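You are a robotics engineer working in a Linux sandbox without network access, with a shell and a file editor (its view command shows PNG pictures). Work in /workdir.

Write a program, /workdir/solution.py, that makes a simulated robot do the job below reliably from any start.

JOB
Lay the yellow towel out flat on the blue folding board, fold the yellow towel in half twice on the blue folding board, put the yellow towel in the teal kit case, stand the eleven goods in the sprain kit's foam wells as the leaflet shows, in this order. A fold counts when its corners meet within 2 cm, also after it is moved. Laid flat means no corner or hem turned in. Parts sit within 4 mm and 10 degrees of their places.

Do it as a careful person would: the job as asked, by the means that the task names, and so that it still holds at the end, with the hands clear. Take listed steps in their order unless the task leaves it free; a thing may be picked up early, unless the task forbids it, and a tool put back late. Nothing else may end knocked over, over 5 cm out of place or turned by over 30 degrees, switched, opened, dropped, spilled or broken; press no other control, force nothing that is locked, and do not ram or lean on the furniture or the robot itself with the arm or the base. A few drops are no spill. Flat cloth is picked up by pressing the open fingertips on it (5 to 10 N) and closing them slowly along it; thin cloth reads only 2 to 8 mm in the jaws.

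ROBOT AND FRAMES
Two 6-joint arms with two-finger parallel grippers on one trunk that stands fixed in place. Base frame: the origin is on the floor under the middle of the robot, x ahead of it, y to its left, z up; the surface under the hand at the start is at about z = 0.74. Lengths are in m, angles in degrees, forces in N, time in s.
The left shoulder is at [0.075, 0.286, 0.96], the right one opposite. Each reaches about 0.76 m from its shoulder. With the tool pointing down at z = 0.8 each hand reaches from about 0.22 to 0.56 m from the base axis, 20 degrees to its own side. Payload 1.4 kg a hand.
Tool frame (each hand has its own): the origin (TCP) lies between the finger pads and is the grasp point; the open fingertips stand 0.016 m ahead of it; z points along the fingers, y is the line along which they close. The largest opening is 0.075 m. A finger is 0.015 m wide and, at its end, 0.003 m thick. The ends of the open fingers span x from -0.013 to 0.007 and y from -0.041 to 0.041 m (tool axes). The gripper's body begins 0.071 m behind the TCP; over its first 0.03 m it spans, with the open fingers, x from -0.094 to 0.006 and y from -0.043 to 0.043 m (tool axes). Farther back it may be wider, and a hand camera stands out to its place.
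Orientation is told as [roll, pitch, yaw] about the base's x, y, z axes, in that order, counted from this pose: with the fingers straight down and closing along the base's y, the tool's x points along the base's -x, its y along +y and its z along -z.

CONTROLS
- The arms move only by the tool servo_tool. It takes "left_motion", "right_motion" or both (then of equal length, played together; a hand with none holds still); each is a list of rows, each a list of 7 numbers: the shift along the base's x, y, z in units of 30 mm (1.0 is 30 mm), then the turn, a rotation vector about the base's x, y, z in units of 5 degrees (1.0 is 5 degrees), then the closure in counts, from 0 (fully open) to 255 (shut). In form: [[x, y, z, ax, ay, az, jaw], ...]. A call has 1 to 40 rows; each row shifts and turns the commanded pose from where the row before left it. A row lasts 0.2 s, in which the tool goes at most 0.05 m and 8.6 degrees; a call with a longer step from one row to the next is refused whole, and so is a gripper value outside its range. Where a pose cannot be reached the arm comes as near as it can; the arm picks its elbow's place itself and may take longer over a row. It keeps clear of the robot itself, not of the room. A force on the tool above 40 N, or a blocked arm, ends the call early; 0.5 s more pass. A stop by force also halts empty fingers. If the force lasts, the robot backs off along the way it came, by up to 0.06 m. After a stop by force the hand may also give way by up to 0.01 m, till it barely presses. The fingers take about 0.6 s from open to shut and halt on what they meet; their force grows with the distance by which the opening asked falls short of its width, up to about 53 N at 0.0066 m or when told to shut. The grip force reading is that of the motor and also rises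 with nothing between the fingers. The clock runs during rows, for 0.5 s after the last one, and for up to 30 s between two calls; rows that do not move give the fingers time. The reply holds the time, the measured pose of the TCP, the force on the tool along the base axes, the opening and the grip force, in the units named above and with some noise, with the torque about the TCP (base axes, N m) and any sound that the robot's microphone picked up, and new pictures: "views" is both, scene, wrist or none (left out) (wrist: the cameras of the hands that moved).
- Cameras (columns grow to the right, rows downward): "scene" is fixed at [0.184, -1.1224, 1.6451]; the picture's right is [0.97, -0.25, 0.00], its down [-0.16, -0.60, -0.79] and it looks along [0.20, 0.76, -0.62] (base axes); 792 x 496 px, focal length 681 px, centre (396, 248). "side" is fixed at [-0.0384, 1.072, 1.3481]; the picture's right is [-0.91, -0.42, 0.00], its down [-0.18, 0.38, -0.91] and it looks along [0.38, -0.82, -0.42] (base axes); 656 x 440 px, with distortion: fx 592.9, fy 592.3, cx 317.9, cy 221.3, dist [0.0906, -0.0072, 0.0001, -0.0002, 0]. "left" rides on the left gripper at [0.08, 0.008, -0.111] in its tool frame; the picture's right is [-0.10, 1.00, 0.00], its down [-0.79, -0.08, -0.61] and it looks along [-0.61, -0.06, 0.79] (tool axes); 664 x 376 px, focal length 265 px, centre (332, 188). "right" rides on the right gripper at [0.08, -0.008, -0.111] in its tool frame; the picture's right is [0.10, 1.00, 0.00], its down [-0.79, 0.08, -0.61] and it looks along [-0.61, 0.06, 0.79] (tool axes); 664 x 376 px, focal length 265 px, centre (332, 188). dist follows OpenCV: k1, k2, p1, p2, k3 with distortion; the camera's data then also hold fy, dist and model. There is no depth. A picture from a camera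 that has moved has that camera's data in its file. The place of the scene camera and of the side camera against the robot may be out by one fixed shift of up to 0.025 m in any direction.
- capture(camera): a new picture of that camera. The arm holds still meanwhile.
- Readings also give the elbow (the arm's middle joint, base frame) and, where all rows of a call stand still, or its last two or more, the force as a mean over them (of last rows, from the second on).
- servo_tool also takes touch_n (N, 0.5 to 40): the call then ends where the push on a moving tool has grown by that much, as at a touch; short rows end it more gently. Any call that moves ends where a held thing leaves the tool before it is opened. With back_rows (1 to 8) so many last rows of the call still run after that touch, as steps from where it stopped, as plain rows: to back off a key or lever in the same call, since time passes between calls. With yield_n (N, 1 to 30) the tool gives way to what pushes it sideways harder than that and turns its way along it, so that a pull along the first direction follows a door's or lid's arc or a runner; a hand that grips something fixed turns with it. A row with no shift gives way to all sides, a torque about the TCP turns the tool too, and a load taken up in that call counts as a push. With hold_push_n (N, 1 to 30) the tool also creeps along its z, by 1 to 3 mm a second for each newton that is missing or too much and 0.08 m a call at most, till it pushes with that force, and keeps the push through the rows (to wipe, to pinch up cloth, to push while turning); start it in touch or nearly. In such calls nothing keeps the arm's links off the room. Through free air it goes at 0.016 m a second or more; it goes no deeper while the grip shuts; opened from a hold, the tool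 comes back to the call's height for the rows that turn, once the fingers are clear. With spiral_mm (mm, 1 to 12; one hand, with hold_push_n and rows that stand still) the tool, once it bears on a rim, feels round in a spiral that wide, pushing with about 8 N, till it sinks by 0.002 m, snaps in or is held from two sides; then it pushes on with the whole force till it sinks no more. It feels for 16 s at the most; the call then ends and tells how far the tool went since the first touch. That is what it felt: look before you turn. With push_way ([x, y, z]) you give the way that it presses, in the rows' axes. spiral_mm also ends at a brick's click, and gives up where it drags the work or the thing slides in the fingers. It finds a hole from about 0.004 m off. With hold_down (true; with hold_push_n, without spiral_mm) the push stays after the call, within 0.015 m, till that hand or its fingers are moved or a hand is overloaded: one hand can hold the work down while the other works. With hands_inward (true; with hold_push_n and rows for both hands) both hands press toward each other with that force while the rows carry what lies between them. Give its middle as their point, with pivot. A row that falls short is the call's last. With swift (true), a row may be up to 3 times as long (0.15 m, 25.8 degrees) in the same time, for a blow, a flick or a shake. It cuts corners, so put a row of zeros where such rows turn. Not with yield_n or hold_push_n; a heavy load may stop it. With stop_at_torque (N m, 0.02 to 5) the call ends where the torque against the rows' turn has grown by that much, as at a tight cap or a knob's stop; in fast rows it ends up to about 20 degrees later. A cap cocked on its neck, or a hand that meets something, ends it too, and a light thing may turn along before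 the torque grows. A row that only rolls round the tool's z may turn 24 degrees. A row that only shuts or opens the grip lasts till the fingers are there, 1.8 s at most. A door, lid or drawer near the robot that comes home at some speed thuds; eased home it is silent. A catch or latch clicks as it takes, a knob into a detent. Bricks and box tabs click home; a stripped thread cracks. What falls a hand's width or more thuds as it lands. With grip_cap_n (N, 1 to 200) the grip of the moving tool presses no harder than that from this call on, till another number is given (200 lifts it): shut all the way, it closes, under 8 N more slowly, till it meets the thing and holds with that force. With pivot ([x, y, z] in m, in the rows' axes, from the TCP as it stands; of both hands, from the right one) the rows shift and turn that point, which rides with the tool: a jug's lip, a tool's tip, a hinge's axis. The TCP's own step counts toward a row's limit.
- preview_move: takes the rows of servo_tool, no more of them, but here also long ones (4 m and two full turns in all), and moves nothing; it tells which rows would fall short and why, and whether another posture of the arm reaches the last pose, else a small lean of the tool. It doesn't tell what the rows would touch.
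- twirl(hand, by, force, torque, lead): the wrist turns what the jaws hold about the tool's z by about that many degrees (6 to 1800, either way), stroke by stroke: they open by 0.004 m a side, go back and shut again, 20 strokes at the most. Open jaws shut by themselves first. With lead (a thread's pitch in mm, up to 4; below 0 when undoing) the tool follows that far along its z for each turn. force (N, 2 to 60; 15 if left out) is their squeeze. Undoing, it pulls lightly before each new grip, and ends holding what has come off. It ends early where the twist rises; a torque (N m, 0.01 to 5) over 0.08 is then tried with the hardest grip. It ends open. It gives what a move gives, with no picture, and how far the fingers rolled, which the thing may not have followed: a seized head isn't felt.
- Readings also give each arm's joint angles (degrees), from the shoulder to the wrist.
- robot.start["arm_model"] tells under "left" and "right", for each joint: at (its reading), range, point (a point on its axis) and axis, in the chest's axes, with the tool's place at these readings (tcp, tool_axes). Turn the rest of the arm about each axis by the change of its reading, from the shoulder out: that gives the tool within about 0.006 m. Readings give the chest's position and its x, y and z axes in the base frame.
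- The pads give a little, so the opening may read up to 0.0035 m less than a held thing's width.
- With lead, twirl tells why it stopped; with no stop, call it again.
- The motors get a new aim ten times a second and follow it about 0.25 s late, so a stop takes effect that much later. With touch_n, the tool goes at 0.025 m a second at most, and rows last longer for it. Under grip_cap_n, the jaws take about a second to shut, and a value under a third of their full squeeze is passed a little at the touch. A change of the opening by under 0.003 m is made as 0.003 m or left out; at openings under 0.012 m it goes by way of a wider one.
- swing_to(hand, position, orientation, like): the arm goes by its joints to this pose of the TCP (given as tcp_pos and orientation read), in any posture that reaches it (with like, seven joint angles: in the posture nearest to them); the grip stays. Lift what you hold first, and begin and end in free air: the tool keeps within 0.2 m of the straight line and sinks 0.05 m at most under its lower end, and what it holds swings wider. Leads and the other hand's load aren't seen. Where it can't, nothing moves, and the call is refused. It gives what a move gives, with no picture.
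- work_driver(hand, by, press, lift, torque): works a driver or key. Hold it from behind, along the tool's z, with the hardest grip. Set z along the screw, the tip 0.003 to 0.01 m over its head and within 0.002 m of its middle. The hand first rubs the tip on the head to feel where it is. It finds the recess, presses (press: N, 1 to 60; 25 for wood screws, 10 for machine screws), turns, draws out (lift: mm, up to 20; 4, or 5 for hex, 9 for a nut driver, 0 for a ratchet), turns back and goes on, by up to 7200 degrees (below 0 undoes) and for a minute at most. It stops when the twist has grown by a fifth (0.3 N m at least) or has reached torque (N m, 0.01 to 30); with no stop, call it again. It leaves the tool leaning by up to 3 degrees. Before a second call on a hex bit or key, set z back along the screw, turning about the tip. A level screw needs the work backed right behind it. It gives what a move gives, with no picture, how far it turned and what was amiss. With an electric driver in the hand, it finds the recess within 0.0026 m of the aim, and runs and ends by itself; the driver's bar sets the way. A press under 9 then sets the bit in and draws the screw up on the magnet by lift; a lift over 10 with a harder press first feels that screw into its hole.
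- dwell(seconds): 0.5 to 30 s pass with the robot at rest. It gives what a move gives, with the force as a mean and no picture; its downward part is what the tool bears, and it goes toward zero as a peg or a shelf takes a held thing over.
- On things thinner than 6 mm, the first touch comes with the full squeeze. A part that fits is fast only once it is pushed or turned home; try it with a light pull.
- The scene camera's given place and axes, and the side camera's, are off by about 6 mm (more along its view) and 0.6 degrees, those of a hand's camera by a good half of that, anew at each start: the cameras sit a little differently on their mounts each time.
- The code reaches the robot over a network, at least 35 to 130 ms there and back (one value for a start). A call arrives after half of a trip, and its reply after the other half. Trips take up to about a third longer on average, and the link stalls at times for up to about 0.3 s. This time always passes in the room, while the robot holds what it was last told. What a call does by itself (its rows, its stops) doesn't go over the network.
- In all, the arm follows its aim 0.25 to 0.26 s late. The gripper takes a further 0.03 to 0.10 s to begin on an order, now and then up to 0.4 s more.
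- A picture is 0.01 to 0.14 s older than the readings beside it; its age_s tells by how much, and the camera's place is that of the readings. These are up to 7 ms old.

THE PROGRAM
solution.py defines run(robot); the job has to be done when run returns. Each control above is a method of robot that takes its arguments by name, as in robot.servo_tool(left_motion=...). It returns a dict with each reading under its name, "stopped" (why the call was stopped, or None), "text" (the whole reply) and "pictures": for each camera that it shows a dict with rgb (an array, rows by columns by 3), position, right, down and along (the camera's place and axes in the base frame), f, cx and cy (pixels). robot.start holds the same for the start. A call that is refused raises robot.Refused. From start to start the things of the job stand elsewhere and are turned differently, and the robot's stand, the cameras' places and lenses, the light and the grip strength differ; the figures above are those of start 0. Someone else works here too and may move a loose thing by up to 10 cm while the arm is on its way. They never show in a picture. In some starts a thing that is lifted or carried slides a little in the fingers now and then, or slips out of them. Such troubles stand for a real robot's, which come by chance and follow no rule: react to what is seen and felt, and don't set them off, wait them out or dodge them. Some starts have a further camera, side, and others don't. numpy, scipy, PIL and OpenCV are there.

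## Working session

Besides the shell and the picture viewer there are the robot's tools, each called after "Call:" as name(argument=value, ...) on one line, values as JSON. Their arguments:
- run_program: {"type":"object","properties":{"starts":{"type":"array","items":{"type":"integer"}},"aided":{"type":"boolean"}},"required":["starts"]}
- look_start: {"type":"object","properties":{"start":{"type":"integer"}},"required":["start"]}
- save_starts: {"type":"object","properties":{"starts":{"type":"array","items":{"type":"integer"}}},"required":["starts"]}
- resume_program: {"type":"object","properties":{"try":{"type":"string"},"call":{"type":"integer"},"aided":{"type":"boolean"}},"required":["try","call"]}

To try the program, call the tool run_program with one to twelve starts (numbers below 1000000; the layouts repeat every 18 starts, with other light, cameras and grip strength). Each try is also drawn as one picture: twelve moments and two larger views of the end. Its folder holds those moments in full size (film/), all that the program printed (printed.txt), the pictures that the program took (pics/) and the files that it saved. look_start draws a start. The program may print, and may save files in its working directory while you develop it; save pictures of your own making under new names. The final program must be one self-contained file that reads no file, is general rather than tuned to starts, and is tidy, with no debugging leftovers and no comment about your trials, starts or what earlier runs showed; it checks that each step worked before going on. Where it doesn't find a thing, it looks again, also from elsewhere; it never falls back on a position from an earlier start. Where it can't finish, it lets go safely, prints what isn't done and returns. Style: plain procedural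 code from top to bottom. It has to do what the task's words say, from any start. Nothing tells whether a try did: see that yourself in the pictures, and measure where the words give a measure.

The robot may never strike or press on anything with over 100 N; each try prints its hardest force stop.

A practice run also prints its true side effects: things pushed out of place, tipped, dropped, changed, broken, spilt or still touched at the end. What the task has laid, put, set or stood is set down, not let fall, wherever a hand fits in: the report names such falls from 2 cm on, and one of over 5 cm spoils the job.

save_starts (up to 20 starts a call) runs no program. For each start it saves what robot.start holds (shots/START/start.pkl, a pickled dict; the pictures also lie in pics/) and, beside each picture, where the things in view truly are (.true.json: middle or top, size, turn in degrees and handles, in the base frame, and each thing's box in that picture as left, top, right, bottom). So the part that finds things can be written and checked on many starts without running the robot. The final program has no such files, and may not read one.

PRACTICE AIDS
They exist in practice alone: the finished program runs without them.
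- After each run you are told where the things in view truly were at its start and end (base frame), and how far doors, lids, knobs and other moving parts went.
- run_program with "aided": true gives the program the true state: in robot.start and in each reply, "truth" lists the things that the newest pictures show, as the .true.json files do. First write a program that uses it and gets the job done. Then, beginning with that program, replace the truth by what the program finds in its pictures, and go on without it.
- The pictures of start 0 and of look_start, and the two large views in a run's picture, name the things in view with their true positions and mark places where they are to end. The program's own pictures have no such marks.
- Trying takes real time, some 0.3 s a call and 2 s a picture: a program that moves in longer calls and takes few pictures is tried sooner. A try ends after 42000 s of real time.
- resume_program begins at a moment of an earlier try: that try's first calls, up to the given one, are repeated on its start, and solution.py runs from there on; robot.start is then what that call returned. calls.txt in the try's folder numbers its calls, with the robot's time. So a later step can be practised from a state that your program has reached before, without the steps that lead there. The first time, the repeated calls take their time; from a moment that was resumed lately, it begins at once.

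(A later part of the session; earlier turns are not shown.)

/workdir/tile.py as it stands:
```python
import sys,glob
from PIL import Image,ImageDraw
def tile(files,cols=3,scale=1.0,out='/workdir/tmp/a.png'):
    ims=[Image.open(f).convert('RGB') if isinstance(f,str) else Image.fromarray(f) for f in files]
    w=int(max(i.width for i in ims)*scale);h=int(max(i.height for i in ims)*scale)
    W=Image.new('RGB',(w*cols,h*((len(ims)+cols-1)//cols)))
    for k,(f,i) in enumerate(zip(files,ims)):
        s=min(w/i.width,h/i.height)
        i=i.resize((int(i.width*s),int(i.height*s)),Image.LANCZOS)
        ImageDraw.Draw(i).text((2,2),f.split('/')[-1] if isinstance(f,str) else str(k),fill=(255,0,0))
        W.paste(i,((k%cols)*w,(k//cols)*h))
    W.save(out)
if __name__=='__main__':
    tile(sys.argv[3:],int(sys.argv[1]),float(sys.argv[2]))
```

```bash
cd /workdir && cat src/b_sight.py src/c_move.py
```

```text
# ---------------------------------------------------------------------------------------------- pictures

def sample(image, uv):
    """Bilinear values of an image at pixel positions."""
    flat = (uv.reshape(-1, 2) - 0.5).clip(-9, 9999).astype(np.float32)
    count = len(flat)
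    grid = np.resize(flat, (count // 512 + 1, 512, 2)) if count else np.zeros((1, 1, 2), np.float32)
    values = cv2.remap(image.astype(np.float32, copy=False), grid, None, cv2.INTER_LINEAR,
                       borderMode=cv2.BORDER_REPLICATE)
    return values.reshape(-1, *image.shape[2:])[:count].reshape(uv.shape[:-1] + image.shape[2:])


def project(view, points):
    local = (points - view.pose[0]) @ view.pose[1]
    return view.centre + view.f * local[..., :2] / np.maximum(local[..., 2:], 1e-3)


def rays(view, uv):
    return at_height((uv - view.centre) / view.f, 1.0) @ view.pose[1].T


def on_level(view, uv, z):
    """Where the rays through these pixels meet a height."""
    ray = rays(view, uv)
    return view.pose[0] + ray * ((z - view.pose[0][2]) / np.minimum(ray[..., 2], -1e-3))[..., None]


def in_sight(view, uv):
    """Which pixel positions lie in the picture and are not hidden by the camera's own hand."""
    inside = (uv > 1).all(-1) & (uv < 2 * view.centre - 1).all(-1)
    return inside & (sample(view.hidden, uv) == 0)


def pixels_of(mask):
    return np.argwhere(mask)[:, ::-1] + 0.5


def grow(mask, pixels):
    disc = cv2.getStructuringElement(cv2.MORPH_ELLIPSE, (2 * abs(pixels) + 1,) * 2)
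    return (cv2.dilate if pixels > 0 else cv2.erode)(mask.astype(np.uint8), disc) > 0


def table_colour(view):
    """The colour of the bare table top in a picture."""
    uv = np.mgrid[2:2 * view.centre[0]:4, 2:2 * view.centre[1]:4].reshape(2, -1).T
    xy = on_level(view, uv, TABLE_Z)[:, :2]
    rgb = sample(view.rgb, uv[outside_box(xy - [0.5, 0], [0.3, 0.6]) < 0]) + 2
    rgb = rgb[(np.abs(np.log(rgb / rgb[:, 1:2]) - [0, 0, -0.1]) < [0.16, 1, 0.2]).all(1)]
    if len(rgb) < 50:
        return None
    return np.median(rgb[rgb[:, 1] >= np.percentile(rgb[:, 1], 75)], 0)


def hand_outline(hand):
    """The part of a wrist picture that the hand can hide at its present opening."""
    camera = SimpleNamespace(pose=camera_mount(hand, S.x), f=S.lens[hand][0], centre=S.lens[hand][1])
    mask = np.zeros((2 * camera.centre[::-1]).astype(int), np.uint8)
    parts = [(FINGER + [0, opening(hand) / 2, 0]) * [1, side, 1] for side in (1, -1)] + [PALM]
    for part in parts:
        for piece in (part[:8], part[4:]):
            cv2.fillConvexPoly(mask, cv2.convexHull(project(camera, piece).astype(np.int32)), 1)
    return grow(mask, 7).astype(np.float32)


def make_view(camera, picture):
    """A picture with its camera's pose and its colours taken against the table's."""
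    view = SimpleNamespace(camera=camera, f=picture["f"], centre=np.array([picture["cx"], picture["cy"]]))
    view.rgb = picture["rgb"].astype(np.float32)
    if camera in HANDS:
        place, axes = given_pose(picture)
        axes = axes @ S.mount[camera][1].T
        view.q, view.play = inverse(camera, (place - axes @ S.mount[camera][0], axes))[0], S.play[camera].copy()
        view.hidden = hand_outline(camera)
    else:
        view.hidden = np.zeros(view.rgb.shape[:2], np.float32)
    view.slack = np.zeros(SLACK.size)
    view.pose = camera_pose(view, S.x, view.slack)
    table = table_colour(view)
    if camera not in S.white:
        S.white[camera] = table if table is not None else np.array([190.0, 190.0, 170.0])
    white = S.white[camera]
    exposure = np.clip(table[1] / white[1], 0.7, 1.4) if table is not None else 1.0
    view.shade = (cv2.GaussianBlur(view.rgb, (0, 0), 0.7) + 2) / (white * exposure).astype(np.float32)
    red, green, blue = np.moveaxis(view.shade, 2, 0)
    view.warm, view.cool, view.light = np.log(red / green), np.log(blue / green), green
    warm, cool = view.warm, view.cool
    view.blue = (cool > 0.27) & (warm > -0.33) & (warm < 0) & (green > 0.15) & (green < 0.7)
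    view.teal = (warm < -0.3) & (cool > 0.04) & (cool < 0.3) & (green > 0.2)
    view.yellow = (cool < -0.25) & (warm > -0.06) & (warm < 0.2) & (green > 0.1)
    view.bare = (np.abs(warm - 0.02) < 0.13) & (cool > -0.25) & (cool < 0.09) & (green > 0.33)
    view.pale = (np.abs(warm) < 0.12) & (np.abs(cool) < 0.16) & (green > 0.55)
    view.foamy = np.minimum(1.3 * red - 0.3 * green, 0.5)
    return view


def level_grid(middle, half, step):
    """Points of a level grid; rows run along x and columns along y."""
    x, y = (np.arange(-h, h + step / 2, step) for h in np.broadcast_to(half, 2))
    return np.stack(np.meshgrid(x, y, indexing="ij"), -1) + np.asarray(middle)[:2]


# ------------------------------------------------------------------------------------------- calibration
# One Kalman filter holds the places of the board and the case, each arm's joint errors and camera mount,
# and the scene camera's error. Every picture of the board's or the case's edges refines it.

BOARD, CASE = slice(0, 3), slice(3, 6)
PART = {"left": slice(6, 28), "right": slice(28, 50), "scene": slice(50, 56)}
OFFSET, BACKLASH, DROOP, SHIFT = slice(0, 6), slice(6, 12), 12, slice(13, 16)
MOUNT_TURN, MOUNT_SHIFT = slice(16, 19), slice(19, 22)
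ARM_MEAN = np.r_[np.zeros(6), np.array([-0.05, -0.05, 0, -0.2, -0.15, -0.25, 0.6]) * DEG, np.zeros(9)]
ARM_SPREAD = np.r_[np.array([0.7, 0.7, 0.7, 3.5, 2.5, 4, 0.1, 0.1, 0.15, 0.2, 0.2, 0.2, 0.5]) * DEG,
                   [0.005] * 3, [0.45 * DEG] * 3, [0.004] * 3]
SCENE_SPREAD = np.r_[[0.7 * DEG] * 3, [0.016] * 3]
SLACK = np.r_[np.array([0.1, 0.12, 0.15, 0.25, 0.25, 0.25]) * DEG, [0.0007] * 3]
FINGERTIP = np.array([0.006, 0.0018, 0.016])
FINGER = np.array([[0.007, 0, 0.016], [0.007, 0.003, 0.016], [-0.013, 0, 0.016], [-0.013, 0.003, 0.016],
                   [0.007, 0, -0.03], [0.003, 0.016, -0.03], [-0.05, 0, -0.03], [-0.05, 0.006, -0.03],
                   [0.006, 0, -0.071], [0.006, 0.036, -0.071], [-0.07, 0, -0.071], [-0.07, 0.036, -0.071]])
PALM = np.array([[x, y, z] for z in (-0.071, -0.085, -0.1) for x in (0.006, -0.094) for y in (-0.045, 0.045)])


def joint_errors(part, q, play):
    errors = part[OFFSET] + part[BACKLASH] * play
    errors[3] += part[DROOP] * np.cos(q[1:4].sum())
    return errors


def real_pose(hand, part, q, play, slack):
    tcp, axes = forward(hand, q + joint_errors(part, q, play) + slack)
    return tcp + part[SHIFT], axes


def camera_mount(hand, x):
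    part = x[PART[hand]]
    return S.mount[hand][0] + part[MOUNT_SHIFT], turn_of(part[MOUNT_TURN]) @ S.mount[hand][1]


def camera_pose(view, x, slack):
    part = x[PART[view.camera]]
    if view.camera not in HANDS:
        place, axes = S.mount[view.camera]
        return place + part[3:], turn_of(part[:3]) @ axes
    tcp, axes = real_pose(view.camera, part, view.q, view.play, slack[:6])
    place, turn = camera_mount(view.camera, x)
    return tcp + axes @ place + slack[6:], axes @ turn


def given_pose(picture):
    axes = Rotation.from_matrix(np.c_[picture["right"], picture["down"], picture["along"]]).as_matrix()
    return np.array(picture["position"]), axes


def rectangle_edges(middle, half, count, extent):
    """Points and outward normals along a rectangle's sides."""
    along = np.linspace(-extent, extent, count)[:, None]
    normals = np.array([[1, 0], [-1, 0], [0, 1], [0, -1]])
    points = [middle + (normal + along * normal[::-1]) * half for normal in normals]
    return np.vstack(points), np.repeat(normals, count, 0)


def well_edges(kind, middle):
    if kind == "box":
        return rectangle_edges(middle, BOX_HALF + WELL_PLAY, 5, 0.7)
    count = 14 if kind == "vial" else 24
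    normals = direction(np.arange(count) * 2 * np.pi / count)
    return middle + normals * (GOODS[kind][0] + WELL_PLAY), normals


def picture_normals(view, points, normals):
    """Pixel positions of points on level edges, and the edges' outward normals in the picture."""
    uv = project(view, points)
    along = unit(project(view, points + 0.001 * np.cross(UP, normals)) - uv)
    across = np.stack([along[:, 1], -along[:, 0]], 1)
    return uv, across * np.sign(((project(view, points + 0.001 * normals) - uv) * across).sum(1))[:, None]


def edge_facing(view, points, normals):
    """Above zero where a level edge's normal points away from the camera."""
    sight = points - view.pose[0]
    return (sight[:, :2] * normals[:, :2]).sum(1) / np.abs(sight[:, 2])


def find_rise(profiles, steps):
    """Place and size of the steepest rise in each profile."""
    slope = profiles[:, 2:] - profiles[:, :-2]
    best, rows = slope[:, 1:-1].argmax(1) + 1, np.arange(len(slope))
    before, peak, after = slope[rows, best - 1], slope[rows, best], slope[rows, best + 1]
    shift = np.clip((before - after) / (2 * (before - 2 * peak + after) - 1e-9), -1, 1)
    return steps[best + 1] + shift * (steps[1] - steps[0]), peak


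def outline_matches(view, frame, x, reach):
    """Pixels where the board's or the case's colour meets the table, each with the nearest model point."""
    half, top, colour = (BOARD_HALF, BOARD_Z, view.blue) if frame is BOARD else (CASE_HALF, RIM_Z, view.teal)
    table = grow(grow(view.bare, -2), 2)
    patches = ndimage.label(~table & (view.hidden == 0))[0]
    within = project(view, at_height(from_frame(x[frame], level_grid((0, 0), 0.8 * half, 0.02)), top))
    within = within[in_sight(view, within) & (sample(colour, within) > 0.5)].astype(int)
    counts = np.bincount(patches[within[:, 1], within[:, 0]], minlength=patches.max() + 1)
    colour = colour & (counts > 0.15 * len(within))[patches]
    border = grow(grow(colour, -1) if frame is BOARD else colour, 3) & ~table & grow(table, 1)
    uv = pixels_of(border & (view.hidden == 0))
    local = to_frame(x[frame], on_level(view, uv, top))
    keep = np.flatnonzero(np.abs(outside_box(local, half)) < reach)
    keep = keep[::len(keep) // 120 + 1]
    uv, local = uv[keep], local[keep]
    side = np.eye(2)[(np.abs(local) - half).argmax(1)]
    normals = side * np.sign(local)
    local = local * (1 - side) + normals * half
    normals = at_height(normals, 0.0) @ rot_z(x[frame][2]).T
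    points = at_height(from_frame(x[frame], local), top)
    points[edge_facing(view, points, normals) < 0, 2] = TABLE_Z + 0.001
    return at_height(local, points[:, 2]), uv, picture_normals(view, points, normals)[1], len(uv)


def rim_matches(view, frame, x, reach):
    """The sharp edges near the board's outline, or near the far side of the case's rim."""
    half, top = (BOARD_HALF, BOARD_Z) if frame is BOARD else (CASE_HALF, RIM_Z)
    local, normals = rectangle_edges(0, half, *((30, 0.96) if frame is BOARD else (16, 0.85)))
    normals = at_height(normals, 0.0) @ rot_z(x[frame][2]).T
    points = at_height(from_frame(x[frame], local), top)
    near = edge_facing(view, points, normals) < 0.03
    points[near, 2] = TABLE_Z + 0.001
    uv, across = picture_normals(view, points, normals)
    steps = np.arange(-reach - 1.5, reach + 1.6, 0.5)
    lines = uv[:, None] + steps[:, None] * across[:, None]
    usable = in_sight(view, lines).all(1) & ~behind_goods(view, points) & ~(near & (frame is CASE))
    usable &= (sample(view.yellow, lines).max(1) == 0) & (sample(view.pale, lines[:, -1]) > 0.5)
    usable &= sample(view.pale, lines[:, 0]) < 0.5
    offset, size = find_rise(sample(view.shade[..., 0], lines), steps)
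    good = usable & (size > 0.05) & (np.abs(offset) < reach)
    return at_height(local, points[:, 2])[good], (uv + across * offset[:, None])[good], across[good], usable.sum()


def well_matches(view, frame, x, reach, slide=0):
    """The edges of the empty wells, after sliding their pattern by up to `slide` pixels to its best fit."""
    parts = [well_edges(*WELLS[i]) for i in range(len(WELLS)) if i not in S.filled or len(S.filled) == len(WELLS)]
    local, normals = (np.vstack(p) for p in zip(*parts))
    points = at_height(from_frame(x[frame], local), FOAM_Z)
    uv, across = picture_normals(view, points, at_height(normals, 0.0) @ rot_z(x[frame][2]).T)
    clear = ~behind_goods(view, points)
    if slide:
        spots = uv[clear] + level_grid((0, 0), slide, 1.5).reshape(-1, 1, 2)
        rise = sample(view.foamy, spots + 2.5 * across[clear]) - sample(view.foamy, spots - 2.5 * across[clear])
        votes = (np.clip(rise, -0.1, 0.1) * in_sight(view, spots)).sum(1)
        uv = uv + level_grid((0, 0), slide, 1.5).reshape(-1, 2)[votes.argmax()]
    steps = np.arange(-reach - 1.5, reach + 1.6, 0.5)
    lines = uv[:, None] + steps[:, None] * across[:, None]
    profiles = sample(view.foamy, lines)
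    usable = clear & in_sight(view, lines).all(1) & (sample(view.yellow, lines).max(1) == 0)
    offset, size = find_rise(profiles, steps)
    good = usable & (size > 0.02) & (np.abs(offset) < reach)
    return at_height(local, FOAM_Z)[good], (uv + across * offset[:, None])[good], across[good], usable.sum()


def behind_goods(view, points):
    """Which points the goods that already stand in the case may hide."""
    hidden = np.zeros(len(points), bool)
    for i in S.filled:
        kind, middle = WELLS[i]
        radius = norm(BOX_HALF) if kind == "box" else GOODS[kind][0]
        for z in np.linspace(FOAM_Z, FLOOR_Z + GOODS[kind][1], 6):
            crossing = points + (view.pose[0] - points) * ((z - points[:, 2:]) / (view.pose[0][2] - points[:, 2:]))
            hidden |= norm(to_frame(S.x[CASE], crossing) - middle) < radius + 0.004
    return hidden


def edge_rows(view, frame, x, matches):
    """Pixel misfits of matched edge points, with their slopes by the thing's place and the camera's motion."""
    local, uv, across, _ = matches
    points = at_height(from_frame(x[frame], local), local[:, 2])
    seen = project(view, points)
    depth = (points - view.pose[0]) @ view.pose[1][:, 2]
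    slope = np.c_[across * view.f, -(across * (seen - view.centre)).sum(1)] @ view.pose[1].T / depth[:, None]
    by_place = np.c_[slope[:, :2], np.cross(points - at_height(x[frame], 0.0), slope)[:, 2]]
    by_camera = -np.c_[np.cross(points - view.pose[0], slope), slope]
    return ((seen - uv) * across).sum(1), by_place, by_camera


def camera_slopes(view, z):
    """How the camera turns and shifts with each entry of the state and the slack."""
    size = len(S.x)
    slopes = np.zeros((6, len(z)))
    for i in [*range(size)[PART[view.camera]], *range(size, len(z))]:
        nudged = z + 1e-5 * (np.arange(len(z)) == i)
        place, axes = camera_pose(view, nudged[:size], nudged[size:])
        turn = axes @ view.pose[1].T
        slopes[:, i] = np.r_[turn[2, 1], turn[0, 2], turn[1, 0], place - view.pose[0]] / 1e-5
    return slopes


def fit_view(view, stages, case_spread, looseness):
    """Fit the state to a picture; gives the new state, its information and the share of edges that agree."""
    size = len(S.x)
    spread = S.cov.copy()
    spread[CASE, CASE] += np.diag(np.square([case_spread, case_spread, 5 * case_spread]))
    prior = np.diag(np.r_[np.zeros(size), (SLACK * looseness) ** -2.0])
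    prior[:size, :size] = np.linalg.inv(spread)
    start = np.r_[S.x, np.zeros(SLACK.size)]
    z = start.copy()
    view.pose = camera_pose(view, z[:size], z[size:])
    for noise, searches in stages:
        matches = [(frame, search(view, frame, z, *limits)) for search, frame, *limits in searches]
        slopes = camera_slopes(view, z)
        for _ in range(3):
            information, pull, agree = prior.copy(), prior @ (start - z), []
            for frame, found in matches:
                misfit, by_place, by_camera = edge_rows(view, frame, z, found)
                rows = by_camera @ slopes
                rows[:, frame] = by_place
                weight = 1 / (1 + (misfit / noise) ** 2) / (2.5 * noise) ** 2
                information += rows.T * weight @ rows
                pull -= rows.T @ (weight * misfit)
                agree.append(((np.abs(misfit) < 0.8).sum(), found[3]))
            z = z + np.linalg.solve(information, pull)
            view.pose = camera_pose(view, z[:size], z[size:])
    return z, information, np.array(agree), (z - start) @ prior @ (z - start)


def outline_stage(reach, noise):
    return noise, [(outline_matches, frame, reach) for frame in (BOARD, CASE)]


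def edge_stage(reach, noise, slide=0):
    return noise, [(rim_matches, BOARD, reach), (rim_matches, CASE, reach), (well_matches, CASE, reach, slide)]


FINE_FIT = [edge_stage(4, 1.5, 9), edge_stage(3, 1), edge_stage(2.5, 0.5), edge_stage(2, 0.4)]
NEAR_FIT = [outline_stage(0.03, 6), outline_stage(0.015, 2), edge_stage(4, 2, 15)] + FINE_FIT
WIDE_FIT = [outline_stage(0.09, 25), outline_stage(0.06, 12), outline_stage(0.04, 6)] + NEAR_FIT


def locate(view):
    """Refine the view's pose and the calibration by the edges in it; tells whether they agreed."""
    size = len(S.x)
    view.located = False
    tries = [(FINE_FIT, 0.0002, 1)] * (view.camera in S.known)
    tries += [(WIDE_FIT, 0.0002, 1), (NEAR_FIT, 0.003, 1), (WIDE_FIT, 0.03, 1), (WIDE_FIT, 0.0002, 12)]
    for stages, case_spread, looseness in tries:
        z, information, agree, surprise = fit_view(view, stages, case_spread, looseness)
        view.agree, view.how = agree, (len(stages), case_spread, looseness, round(surprise))
        if agree[:, 0].sum() >= 25 and (agree[:, 0] >= 0.65 * agree[:, 1] - 8).all() and surprise < 45:
            S.x, S.cov = z[:size], np.linalg.inv(information)[:size, :size]
            view.slack, view.located = z[size:], True
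            S.known.add(view.camera)
            break
    view.pose = camera_pose(view, S.x, view.slack)
    return view.located


def rough_place(views, half, top, colour, yaws):
    """Slide the outline of the board or the case over the colours seen on the table."""
    step = 0.01
    grid = level_grid((0.5, 0), (0.6, 0.9), step)
    own, bare, dark = np.zeros((3,) + grid.shape[:2], np.float32)
    for view in views:
        uv = project(view, at_height(grid, top))
        own += sample(getattr(view, colour), uv) * in_sight(view, uv)
        bare += sample(view.pale, uv) * in_sight(view, uv)
        dark += sample((view.light < 0.5) & ~view.blue & ~view.teal & ~view.yellow, uv) * in_sight(view, uv)
        bare += sample(view.blue & (colour != "blue"), uv) * in_sight(view, uv)
    best = (-np.inf,)
    for yaw in yaws:
        local = to_frame(np.array([0, 0, yaw]), level_grid((0, 0), 0.32, step))
        distance = outside_box(local, half)
        inside, around = distance < 0, (distance >= 0) & (distance < 0.04)
        foam = inside & (local[..., 0] > BAY_MIDDLE[0] + BAY_HALF[0]) & (colour == "teal")
        score = cv2.filter2D(own, -1, (inside - 0.7 * foam - around).astype(np.float32))
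        score += cv2.filter2D(bare, -1, (0.3 * around - inside).astype(np.float32))
        score += cv2.filter2D(dark, -1, 0.4 * foam.astype(np.float32))
        cell = np.unravel_index(score.argmax(), score.shape)
        best = max(best, (score[cell], *grid[cell], yaw))
    if best[0] < 100:
        raise Stuck("the board or the case is not to be seen")
    return np.array(best[1:])


def begin_calibration(pictures):
    S.mount, S.lens, S.white, S.known, S.filled = {}, {}, {}, set(), set()
    S.slack = {hand: np.zeros(6) for hand in HANDS}
    for camera in PART:
        picture = pictures[camera]
        place, axes = given_pose(picture)
        tcp, tool = read_pose(S.reply, camera) if camera in HANDS else (np.zeros(3), np.eye(3))
        S.mount[camera] = tool.T @ (place - tcp), tool.T @ axes
        S.lens[camera] = picture["f"], np.array([picture["cx"], picture["cy"]])
    S.x = np.r_[np.zeros(6), ARM_MEAN, ARM_MEAN, np.zeros(6)]
    root = np.diag(np.r_[[0.05, 0.05, 0.15] * 2, ARM_SPREAD, ARM_SPREAD, SCENE_SPREAD])
    for hand in HANDS:
        root[PART[hand], PART[hand]][SHIFT, OFFSET] = -jacobian(hand, HOME) * ARM_SPREAD[OFFSET]
    S.cov = root @ root.T
    views = [make_view(camera, pictures[camera]) for camera in ("scene", "left", "right")]
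    S.x[BOARD] = rough_place(views, BOARD_HALF, BOARD_Z, "blue", np.arange(-40, 41, 5) * DEG)
    S.x[CASE] = rough_place(views, CASE_HALF, FOAM_Z, "teal", np.arange(-180, 180, 5) * DEG)
    for view in views:
        locate(view)
    return views


# ------------------------------------------------------------------------------------------------ motion
# The joints stick, so each one is aimed ahead of its goal by its friction. A small filter for each joint
# keeps track of that friction and of where the motors are aimed.

def jaw_count(width):
    return float(np.clip(255 * (1 - width / OPEN), 0, 255))


def rows_for(hand, path, widths):
    """Rows that lead the motors along a path of joint angles, and each joint's last way of turning."""
    q, friction, rows = S.q[hand], S.friction[hand], []
    play = np.clip((inverse(hand, S.aim[hand])[0] - q) / friction, -1, 1)
    beyond = inverse(hand, S.aim[hand])[0] - q - play * friction
    for goal, width in zip(path, widths):
        play = np.clip(play + (goal - q) / (0.02 * JOINT_FRICTION), -1, 1)
        beyond = beyond * (goal == q)
        q, last, S.aim[hand] = goal, S.aim[hand], forward(hand, goal + friction * play + beyond)
        turn = vector_of(S.aim[hand][1] @ last[1].T)
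        rows.append([*(S.aim[hand][0] - last[0]) / 0.03, *turn / (5 * DEG), jaw_count(width)])
    return np.array(rows), np.where(np.abs(play) == 1, play, 0) * (np.ptp([S.q[hand], *path], axis=0) > 0)


def learn_friction(hand, ways, travel):
    aim = inverse(hand, S.aim[hand])[0]
    for j in np.flatnonzero(ways):
        change = min(travel[j] / (15 * DEG), 1) + 0.02
        doubt = S.doubt[hand][j] + np.diag([1, 0.3]) * change * (0.2 * JOINT_FRICTION[j]) ** 2
        slope = np.array([1, ways[j]])
        gain = doubt @ slope / (slope @ doubt @ slope + (0.03 * JOINT_FRICTION[j]) ** 2)
        surprise = aim[j] - S.q[hand][j] - ways[j] * S.friction[hand][j]
        friction = np.clip(S.friction[hand][j] + gain[1] * surprise, 0.3 * JOINT_FRICTION[j], 2 * JOINT_FRICTION[j])
        aim[j] -= (gain.sum() if ways[j] > 0 else gain[0] - gain[1]) * surprise
        aim[j] += ways[j] * (friction - S.friction[hand][j])
        S.friction[hand][j], S.doubt[hand][j] = friction, doubt - np.outer(gain, slope @ doubt)
        S.play[hand][j] = ways[j]
    S.aim[hand] = forward(hand, aim)


def forget_aim(hand):
    """After a touch or a stop the motors' aim is known only roughly."""
    S.aim[hand] = forward(hand, S.q[hand] + S.friction[hand] * S.play[hand])
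    S.doubt[hand][:, 0, 0] += (3 * DEG) ** 2


def split_rows(rows):
    """The same motion, with every row that is too long for one step cut into parts."""
    sizes = np.max([np.maximum(norm(r[:, :3]) / 1.6, norm(r[:, 3:6]) / 1.65) for r in rows.values()], 0)
    parts = np.maximum(np.ceil(sizes), 1).astype(int)
    return {hand: np.repeat(r / np.c_[np.tile(parts[:, None], 6), np.ones(len(r))], parts, 0)
            for hand, r in rows.items()}


def send(rows, **options):
    """Play rows for one hand or both; tells whether they ran to their end."""
    rows = split_rows(rows)
    for first in range(0, len(next(iter(rows.values()))), 40):
        motions = {hand + "_motion": r[first:first + 40].tolist() for hand, r in rows.items()}
        take_readings(S.robot.servo_tool(**motions, **options))
        if S.reply["stopped"] or "out of reach" in S.reply["text"]:
            return False
    return True


def follow(paths, widths=None, **options):
    """Move one hand or both along paths of joint angles, with the openings that go with them."""
    rows, ways, before = {}, {}, S.q
    for hand, path in paths.items():
        width = np.broadcast_to(S.jaw[hand] if widths is None else widths[hand], len(path))
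        rows[hand], ways[hand] = rows_for(hand, path, width)
        S.jaw[hand] = width[-1]
    done = send(rows, **options)
    for hand in paths:
        if done and "hold_push_n" not in options:
            learn_friction(hand, ways[hand], np.abs(S.q[hand] - before[hand]))
        else:
            S.play[hand] = np.where(ways[hand], ways[hand], S.play[hand])
            forget_aim(hand)
    return done


def shares_of(length, stride, ease):
    """How far along a way each row ends; the last rows get shorter when easing out."""
    last = [step for step in (0.002, 0.006, 0.015) if ease and step < stride]
    while sum(last) >= length and last:
        last.pop()
    count = int(np.ceil((length - sum(last)) / stride + 1e-9))
    return np.cumsum([(length - sum(last)) / count + 1e-9] * count + last[::-1]) / (length + 1e-9 * count)


def way_between(a, b):
    return max(norm(b[0] - a[0]), 0.3 * norm(vector_of(b[1] @ a[1].T)))


def glide(plans, stride=0.03, widths=None, **options):
    """Move one hand or both in straight lines through their poses, `stride` at most in each row."""
    now = {hand: tool_pose(hand) for hand in plans}
    paths = {hand: [] for hand in plans}
    legs = list(zip(*plans.values()))
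    for poses, leg_stride in zip(legs, np.broadcast_to(stride, len(legs))):
        length = max(way_between(now[hand], pose) for hand, pose in zip(plans, poses))
        for hand, pose in zip(plans, poses):
            shares = shares_of(length, leg_stride, poses is legs[-1])
            paths[hand] += [joints_for(hand, blend(now[hand], pose, share))[0] for share in shares]
            now[hand] = pose
    return follow(paths, widths, **options)


def swing(poses, widths=None):
    """Move one hand or both through free air, each joint evenly."""
    goals = {hand: joints_for(hand, pose)[0] for hand, pose in poses.items()}
    length = max(max(way_between(tool_pose(hand), poses[hand]), 0.25 * np.abs(q - S.q[hand]).max())
                 for hand, q in goals.items())
    shares = shares_of(length, 0.04, True)[:, None]
    return follow({hand: S.q[hand] + (q - S.q[hand]) * shares for hand, q in goals.items()}, widths)


def settle(hand, pose, point=(0, 0, 0), within=0.0005, tries=5):
    """Bring the tool to rest at a pose close by, with a point that rides with it as exactly as can be."""
    for _ in range(tries):
        tcp, axes = tool_pose(hand)
        miss = pose[0] + pose[1] @ point - tcp - axes @ point
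        step = joints_for(hand, pose)[0] - S.q[hand]
        if norm(vector_of(pose[1] @ axes.T)) < 0.8 * DEG:
            if norm(miss * [1, 1, 0.5]) < within:
                return True
            slopes = jacobian(hand, S.q[hand], point)[:, :3]
            step = np.r_[np.linalg.solve(slopes.T @ slopes + 1e-4 * np.eye(3), slopes.T @ miss), 0, 0, 0]
        follow({hand: [S.q[hand] + step * (np.abs(step) > [3e-4, 3e-4, 3e-4, 3e-3, 3e-3, 3e-3])] * 2})
    return False


def work_jaws(widths, **options):
    """Change the openings row by row while the hands stay where they are."""
    return follow({hand: [S.q[hand]] * len(widths[hand]) for hand in widths}, widths, **options)


def look(camera):
    view = make_view(camera, S.robot.capture(camera=camera)["pictures"][camera])
    locate(view)
    if camera in HANDS:
        S.q = {**S.q, camera: view.q}
        S.slack[camera] = view.slack[:6]
    return view


def viewpoint(hand, target, heading, tilt, distance, pixel=(332, 90)):
    """The pose from which a hand's camera sees a point at a given place in its picture."""
    axes = attitude(heading, tilt)
    place, turn = camera_mount(hand, S.x)
    ray = unit(at_height((np.array(pixel) - S.lens[hand][1]) / S.lens[hand][0], 1.0))
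    return target - axes @ (place + turn @ ray * distance), axes
```

```bash
cd /workdir && cat solution.py harness.py dev.py lib.py; cat runs/004_start3/dev.txt | head -80
```

```text
import sys,os;sys.path.insert(0,'/workdir')
from lib import *
from harness import *
np.set_printoptions(precision=2,suppress=True,linewidth=200)
F=open('dev.txt','w')
def P(*a): print(*a,file=F,flush=True)
def pose_at(hand,xyz,dyaw=0,tilt=0):
    for t in np.arange(tilt,75,5):
        p=(np.array(xyz,float),attitude(bearing(hand,xyz)+dyaw*DEG,t*DEG))
        if joints_for(hand,p)[1]>4*DEG: return p
    raise Exception(f'no reach {hand} {xyz}')
def err(h,g):
    t=tool_pose(h);return np.r_[(t[0]-g[0])*1000,vector_of(t[1]@g[1].T)/DEG]
def lk(h):
    q=S.q[h];v=make_view(h,S.robot.capture(camera=h)['pictures'][h]);p0=camera_pose(v,S.x,0*v.slack);locate(v);S.q={**S.q,h:v.q};S.slack[h]=v.slack[:6]
    P('  look',S.robot.n,int(v.located),v.how,'moved %.2f'%(norm(forward(h,q)[0]-forward(h,v.q)[0])*1000),'inno',(v.pose[0]-p0[0])*1000,vector_of(v.pose[1]@p0[1].T)/DEG,'q',(v.q/DEG).round(0));return v
def motion(robot):
    h='right';K=from_frame(S.x[CASE],[.1,0]);rng=np.random.default_rng(1)
    swing({h:pose_at(h,(.36,-.25,1.0),20,0)});lk(h)
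    for i in range(7):
        g=pose_at(h,(*K+rng.uniform(-.05,.04,2),.86),rng.uniform(-30,30),rng.uniform(15,40))
        swing({h:g});P('swing',err(h,g));lk(h)
        for k in range(2):
            n=robot.n;settle(h,g,within=.0003,tries=6);P(' settle',robot.n-n,err(h,g),S.friction[h]/DEG)
            g=(g[0]+at_height(rng.normal(0,.002,2),0.),g[1])
        lk(h);g=tool_pose(h)
        for k in range(3):
            g=(g[0]-[0,0,.008],g[1]);glide({h:[g]},.003);P('  down',err(h,g))
        lk(h)
        g=(g[0]+[0,0,.06],g[1]);glide({h:[g]});P('  up',err(h,g))
    for xyz in((.35,-.3,.95),(.36,-.3,.97)):
        t=S.reply['clock'];o=[0,-10,5];take_readings(robot.swing_to(hand=h,position=list(xyz),orientation=o));P('swing_to',S.reply['clock']-t,(np.array(S.reply[h+'_tcp_pos'])-xyz)*1000,S.reply[h+'_orientation'])
    P(S.reply['text'])
def outlier(robot):
    h='left';B=S.x[BOARD][:2]
    for p in(((*B+[-.05,-.05],1.0),0,0),((*B+[-.05,.08],.98),-50,0),((*B+[-.1,-.1],.88),-30,0)):
        swing({h:pose_at(h,*p)});lk(h)
    for p in(((*B+[.1,0],.87),-70,0),((*B+[-.1,-.1],.88),-30,0)):
        swing({h:pose_at(h,*p)})
        for k in range(5): lk(h);work_jaws({h:[OPEN]})
def gripper(robot):
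    h='right';swing({h:pose_at(h,(.36,-.25,1.0),20,0)});lk(h)
    K=from_frame(S.x[CASE],[.1,0])
    for p,y,t in [((*K+[-.04,-.02],.92),0,0),((*K+[.0,0],.86),-30,20),((*K+[-.03,-.1],.88),50,10)]: swing({h:pose_at(h,p,y,t)});lk(h)
    swing({h:pose_at(h,(.36,-.25,1.0),20,0)})
    for p,y,t in [((*K+[-.05,.15],.95),0,0),((*K+[-.05,.06],.88),30,20),((*K+[-.1,.2],.95),-40,10)]: swing({'left':pose_at('left',p,y,t)});lk('left')
    swing({'left':pose_at('left',(.3,.3,1.),0,0)})
    V=[]
    for hd,w in((0,OPEN),(0,.02),(45,.045),(90,.045),(90,OPEN),(90,0.)):
        g=(np.array([.3,-.12,.92]),attitude(hd*DEG,0));swing({h:g},{h:w});work_jaws({h:[w]*2})
        for tilt in (50,) if V else (50,30):
            vp=viewpoint('left',g[0]+[0.0,0,.06],-80*DEG,tilt*DEG,.33,(332,75));P(joints_for('left',vp)[1]/DEG,vp[0])
            swing({'left':vp});work_jaws({'left':[OPEN]*3});v=lk('left');V.append((v.rgb.astype(np.uint8),v.pose,v.f,v.centre,tool_pose(h),opening(h),camera_mount(h,S.x)))
    pickle.dump(V,open('grip.pkl','wb'))
def run(robot):
    robot=Rec(robot);set_up(robot);begin_calibration(robot.start['pictures'])
    s=int(os.getcwd().split('start')[-1])
    {0:outlier,8:gripper,3:motion,10:motion}[s](robot)
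import pickle,time,json
class Rec:
    """dev only: logs calls"""
    def __init__(s,robot):
        s.r=robot;s.start=robot.start;s.Refused=robot.Refused;s.n=0;s.f=open('log.pkl','wb');pickle.dump(('start',{},robot.start),s.f);s.t0=time.time();s.truth=robot.start.get('truth')
    def __getattr__(s,name):
        def call(**kw):
            r=getattr(s.r,name)(**kw);s.n+=1
            q=dict(r);q['real']=time.time()-s.t0
            if r.get('truth'): s.truth=r['truth']
            pickle.dump((name,kw,q),s.f);s.f.flush()
            if r.get('stopped'): print('   call',s.n,'stopped:',r['stopped'])
            return r
        return call
def readlog(path):
    out=[]
    with open(path,'rb') as f:
        while True:
            try: out.append(pickle.load(f))
            except EOFError: return out
import pickle,json,glob,numpy as np,cv2
from PIL import Image
from tile import tile
np.set_printoptions(precision=4,suppress=True,linewidth=170)
def start(s): return pickle.load(open(f'/workdir/shots/{s}/start.pkl','rb'))
def truth(s):
    T={}
    for f in glob.glob(f'/workdir/shots/{s}/pics/*.true.json'):
        for t in json.load(open(f))['things']:
            T[(t['name'],tuple(t.get('centre',t.get('top'))))]=t
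    return list(T.values())
def show(a,out='/workdir/tmp/a.png'): Image.fromarray(np.clip(a,0,255).astype(np.uint8)).save(out)
COL=[(220,0,0),(0,150,0),(0,0,230),(200,130,0),(160,0,160),(0,160,160),(0,0,0),(120,120,120)]*3
def plot(series,w=380,h=260,title='',line=False,equal=False):
    P=np.vstack([np.c_[x,y] for x,y in series]);lo,hi=P.min(0),P.max(0);m=(hi-lo)*.06+1e-9;lo=lo-m;hi=hi+m
    if equal:
        sc=max((hi-lo)/[w,h]);c=(hi+lo)/2;lo=c-sc*np.array([w,h])/2;hi=c+sc*np.array([w,h])/2
    im=np.full((h,w,3),255,np.uint8);f=lambda x,y:(int((x-lo[0])/(hi[0]-lo[0])*w),int(h-(y-lo[1])/(hi[1]-lo[1])*h))
    for a in(0,1):
        st=10**np.floor(np.log10((hi[a]-lo[a])/2.5));st*=1 if (hi[a]-lo[a])/st<7 else 2 if (hi[a]-lo[a])/st<14 else 5
        for t in np.arange(np.ceil(lo[a]/st)*st,hi[a],st):
            p,q=(f(t,lo[1]),f(t,hi[1])) if a==0 else (f(lo[0],t),f(hi[0],t))
            cv2.line(im,p,q,(225,225,225) if abs(t)>1e-9 else (170,170,170),1);cv2.putText(im,'%.4g'%round(t,8),(p[0]+1,p[1]-2),0,.33,(0,0,0))
    for k,(x,y) in enumerate(series):
        pts=[f(a,b) for a,b in zip(x,y)]
        for p in pts: cv2.circle(im,p,2,COL[k],-1)
        if line: cv2.polylines(im,[np.array(pts)],False,COL[k])
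    cv2.putText(im,title,(40,12),0,.45,(0,0,0));cv2.rectangle(im,(0,0),(w-1,h-1),(0,0,0));return im
import glob
SRC=''.join(open(f).read() for f in sorted(glob.glob('/workdir/src/[a-y]_*.py')))
open('/workdir/tmp/all.py','w').write(SRC)
exec(compile(SRC,'/workdir/tmp/all.py','exec'))
  look 2 1 (4, 0.0002, 1, 1) moved 0.79 inno [ 0.95 -0.88  0.37] [-0.28  0.07  0.17] q [ 11.  14.  -5.  79.   1. -13.]
swing [-3.3  -2.59 -0.51  0.02  0.73  0.18]
  look 4 1 (4, 0.0002, 1, 5) moved 0.80 inno [ 8.39 -0.63 -2.13] [-1.06 -0.52  0.11] q [ 48.  35.   2.  18. -14.  25.]
 settle 6 [ 0.59 -1.01 -0.59  0.11 -0.31 -0.12] [0.27 1.88 0.92 1.37 1.19 1.1 ]
 settle 6 [-0.68  0.36  0.32 -0.15 -0.04  0.11] [0.12 1.87 1.13 1.42 1.26 0.99]
  look 17 1 (4, 0.0002, 1, 2) moved 0.54 inno [-0.55 -0.9  -0.72] [-0.5   0.04  0.29] q [ 49.  34.   3.  17. -15.  26.]
  down [-1.35 -0.95 -1.69 -0.22  0.16  0.01]
  down [-0.3   0.38  0.18 -0.09 -0.02  0.23]
  down [-0.63  0.06 -0.53 -0.11 -0.04  0.22]
  look 21 1 (4, 0.0002, 1, 0) moved 0.66 inno [ 0.2   0.44 -0.03] [-0.01 -0.06 -0.01] q [ 49.  37.   6.  12. -15.  26.]
  up [ 2.04  1.33 -0.68  0.09 -0.06 -0.22]
swing [-0.41  3.62  3.49  0.57 -0.02 -0.24]
  look 24 1 (4, 0.0002, 1, 4) moved 0.98 inno [-0.64  1.68 -0.67] [-0.4   0.19  0.21] q [36. 29.  7. 27.  8. -8.]
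 settle 6 [-0.95 -1.69 -2.26 -0.09  0.21  0.3 ] [0.11 1.65 1.03 1.09 1.09 0.97]
 settle 5 [ 0.   -0.12  0.15  0.11 -0.02  0.5 ] [0.15 1.71 1.03 1.09 1.09 0.97]
  look 36 1 (4, 0.0002, 1, 0) moved 1.10 inno [ 0.31 -0.   -0.04] [-0.11 -0.06  0.08] q [36. 29.  7. 27.  9. -9.]
  down [-0.5   0.65  4.06  0.18 -0.24 -0.02]
  down [-0.27  1.12  1.11  0.17 -0.11  0.48]
  down [-0.63  1.39  0.74  0.27  0.05  0.06]
  look 40 1 (4, 0.0002, 1, 0) moved 1.56 inno [-0.22  0.    0.2 ] [-0.02 -0.    0.08] q [36. 32.  9. 22.  9. -9.]
  up [ 3.21  2.02  0.5   0.43 -0.37 -0.25]
swing [ 1.63 -4.1  -0.33 -0.6  -0.1   0.2 ]
  look 43 1 (4, 0.0002, 1, 1) moved 0.75 inno [-0.2  -0.94  0.21] [-0.25  0.1  -0.13] q [44. 33. -0. 38. -7. 23.]
 settle 6 [-0.44  0.8   0.04 -0.21 -0.05  0.23] [0.1  1.84 0.94 1.35 1.06 0.81]
 settle 6 [-0.03  0.09 -0.21 -0.27 -0.06  0.03] [0.17 1.72 0.97 1.35 1.06 0.81]
  look 56 1 (4, 0.0002, 1, 1) moved 0.63 inno [-0.56  0.01  0.02] [-0.21  0.01  0.06] q [44. 33. -1. 37. -6. 24.]
  down [ 1.09  1.16  2.31  0.44 -0.44 -0.05]
  down [-0.02 -0.16 -0.51 -0.07  0.23 -0.24]
  down [ 1.12 -1.77  1.21 -0.07 -0.08 -0.48]
  look 60 1 (4, 0.0002, 1, 2) moved 0.80 inno [-0.76  0.34  0.25] [0.02 0.11 0.31] q [44. 35.  2. 33. -7. 24.]
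  up [ 0.97  1.1  -2.01  0.34  0.01  0.06]
swing [-0.65  1.58  2.79  0.14 -0.04 -0.28]
  look 63 1 (4, 0.0002, 1, 1) moved 0.73 inno [-0.87  0.22 -0.37] [-0.22  0.14 -0.07] q [ 40.  50. -31.  49.   1.   4.]
 settle 6 [-0.47 -0.8  -5.41 -0.5   0.54  0.2 ] [0.2  2.25 0.7  1.5  1.05 0.89]
 settle 6 [ 0.02 -0.11 -0.89  0.12 -0.   -0.06] [0.09 2.22 0.35 1.5  1.05 0.95]
  look 76 1 (4, 0.0002, 1, 1) moved 0.91 inno [-0.71  0.4  -0.92] [-0.19  0.13 -0.04] q [ 40.  51. -30.  48.   2.   4.]
  down [ 2.17  3.08  1.78  0.39 -0.5  -0.03]
  down [-2.16  0.21 -2.64 -0.12  0.37 -0.07]
  down [-0.33  0.37  1.63  0.08 -0.19  0.17]
  look 80 1 (4, 0.0002, 1, 0) moved 1.25 inno [-0.43  0.13  0.13] [-0.09  0.09  0.  ] q [ 40.  52. -27.  44.   1.   4.]
  up [-2.61 -1.98 -4.14 -0.48  0.72 -0.15]
swing [ 0.12 -3.22 -2.38 -0.48  0.78 -0.76]
  look 83 1 (4, 0.0002, 1, 1) moved 1.25 inno [-0.42 -0.06  0.25] [-0.28  0.05 -0.04] q [ 40.  54. -37.  60.   7. -18.]
 settle 6 [ 0.14  0.67 -0.15  0.17 -0.09  0.5 ] [0.27 2.03 0.99 1.2  0.87 0.81]
 settle 6 [ 0.14  0.6   0.59  0.17 -0.09  0.37] [0.33 1.98 0.94 1.2  0.87 0.81]
  look 96 1 (4, 0.0002, 1, 2) moved 1.73 inno [-0.53  0.6  -0.44] [-0.29  0.05  0.1 ] q [ 40.  52. -35.  58.   8. -19.]
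  down [-0.2   1.11 -0.29  0.08 -0.12 -0.03]
  down [ 0.17  1.09  2.33  0.12 -0.25  0.25]
  down [-0.05  0.95  0.21  0.06 -0.18  0.29]
  look 100 1 (4, 0.0002, 1, 0) moved 1.77 inno [-0.23  0.05  0.19] [-0.14 -0.    0.01] q [ 40.  54. -32.  54.   8. -19.]
  up [ 1.85  1.85 -7.72  0.11 -0.05 -0.02]
swing [-1.12 -0.76  1.1  -0.21  0.25  0.19]
  look 103 1 (4, 0.0002, 1, 1) moved 0.34 inno [ 0.46 -0.04 -0.66] [-0.   -0.08 -0.02] q [42. 35.  1. 20. -9. 20.]
 settle 6 [ 0.17  0.44 -0.1   0.17  0.13 -0.14] [0.18 1.83 1.09 1.65 0.83 0.79]
 settle 4 [-0.21 -0.15  0.24  0.2  -0.02  0.  ] [0.19 1.77 0.75 1.65 0.83 0.79]
  look 114 1 (4, 0.0002, 1, 1) moved 0.54 inno [ 0.04 -0.17 -0.7 ] [ 0.02  0.01 -0.08] q [42. 35.  1. 19. -9. 20.]
  down [ 2.46  2.91  5.1   0.66 -0.81  0.03]
  down [ 0.38  1.03  0.73 -0.12  0.01  0.06]
  down [-0.39  0.09  1.44 -0.01 -0.06  0.02]
  look 118 1 (4, 0.0002, 1, 0) moved 0.66 inno [ 0.4   0.2  -0.12] [ 0.09 -0.03 -0.04] q [42. 37.  3. 15. -9. 20.]
  up [-1.19 -1.46 -3.84 -0.61  0.65 -0.04]
swing [-2.59  1.7   1.62 -0.05  0.04 -0.33]
  look 121 1 (4, 0.0002, 1, 1) moved 1.05 inno [-0.66  0.1   0.08] [-0.18  0.02  0.02] q [ 41.  50. -30.  52.   6. -10.]
 settle 6 [-0.71  0.12  0.29 -0.18  0.22 -0.22] [0.22 2.06 1.08 1.33 0.83 0.94]
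 settle 6 [ 3.14  1.22  2.33  0.3  -0.75  0.26] [0.2  2.08 1.   1.09 0.83 0.99]
  look 134 1 (4, 0.0002, 1, 0) moved 1.29 inno [-0.46  0.34  0.15] [-0.09  0.04 -0.04] q [ 40.  50. -31.  52.   7. -11.]
  down [-1.74 -0.46 -0.6  -0.21  0.29 -0.11]
  down [-1.58  0.24  0.41 -0.02  0.23 -0.02]
  down [-0.49  0.57  0.39  0.24 -0.15  0.42]
  look 138 1 (4, 0.0002, 1, 0) moved 1.55 inno [-0.12 -0.15  0.24] [-0.14 -0.06  0.03] q [ 40.  51. -27.  47.   7. -12.]
  up [ 3.57  2.67  3.19  0.7  -0.79 -0.01]
swing_to 1.4000000000000057 [ 2.5  2.1 -3.2] [0.7, -9.6, 6.3]
swing_to 0.9000000000000057 [ 4.7  2.2 -1.9] [0.4, -11.9, 6.2]
clock: 143.9
left_tcp_pos: [0.2968, 0.2648, 0.9623]
left_orientation: [0.3, -0.7, -0.5]
left_force: [-1.2, -0.5, 0.9]
left_moment: [0.01, 0.0, -0.02]
left_gripper_width: 0.0749
left_finger_force: 0.0
```

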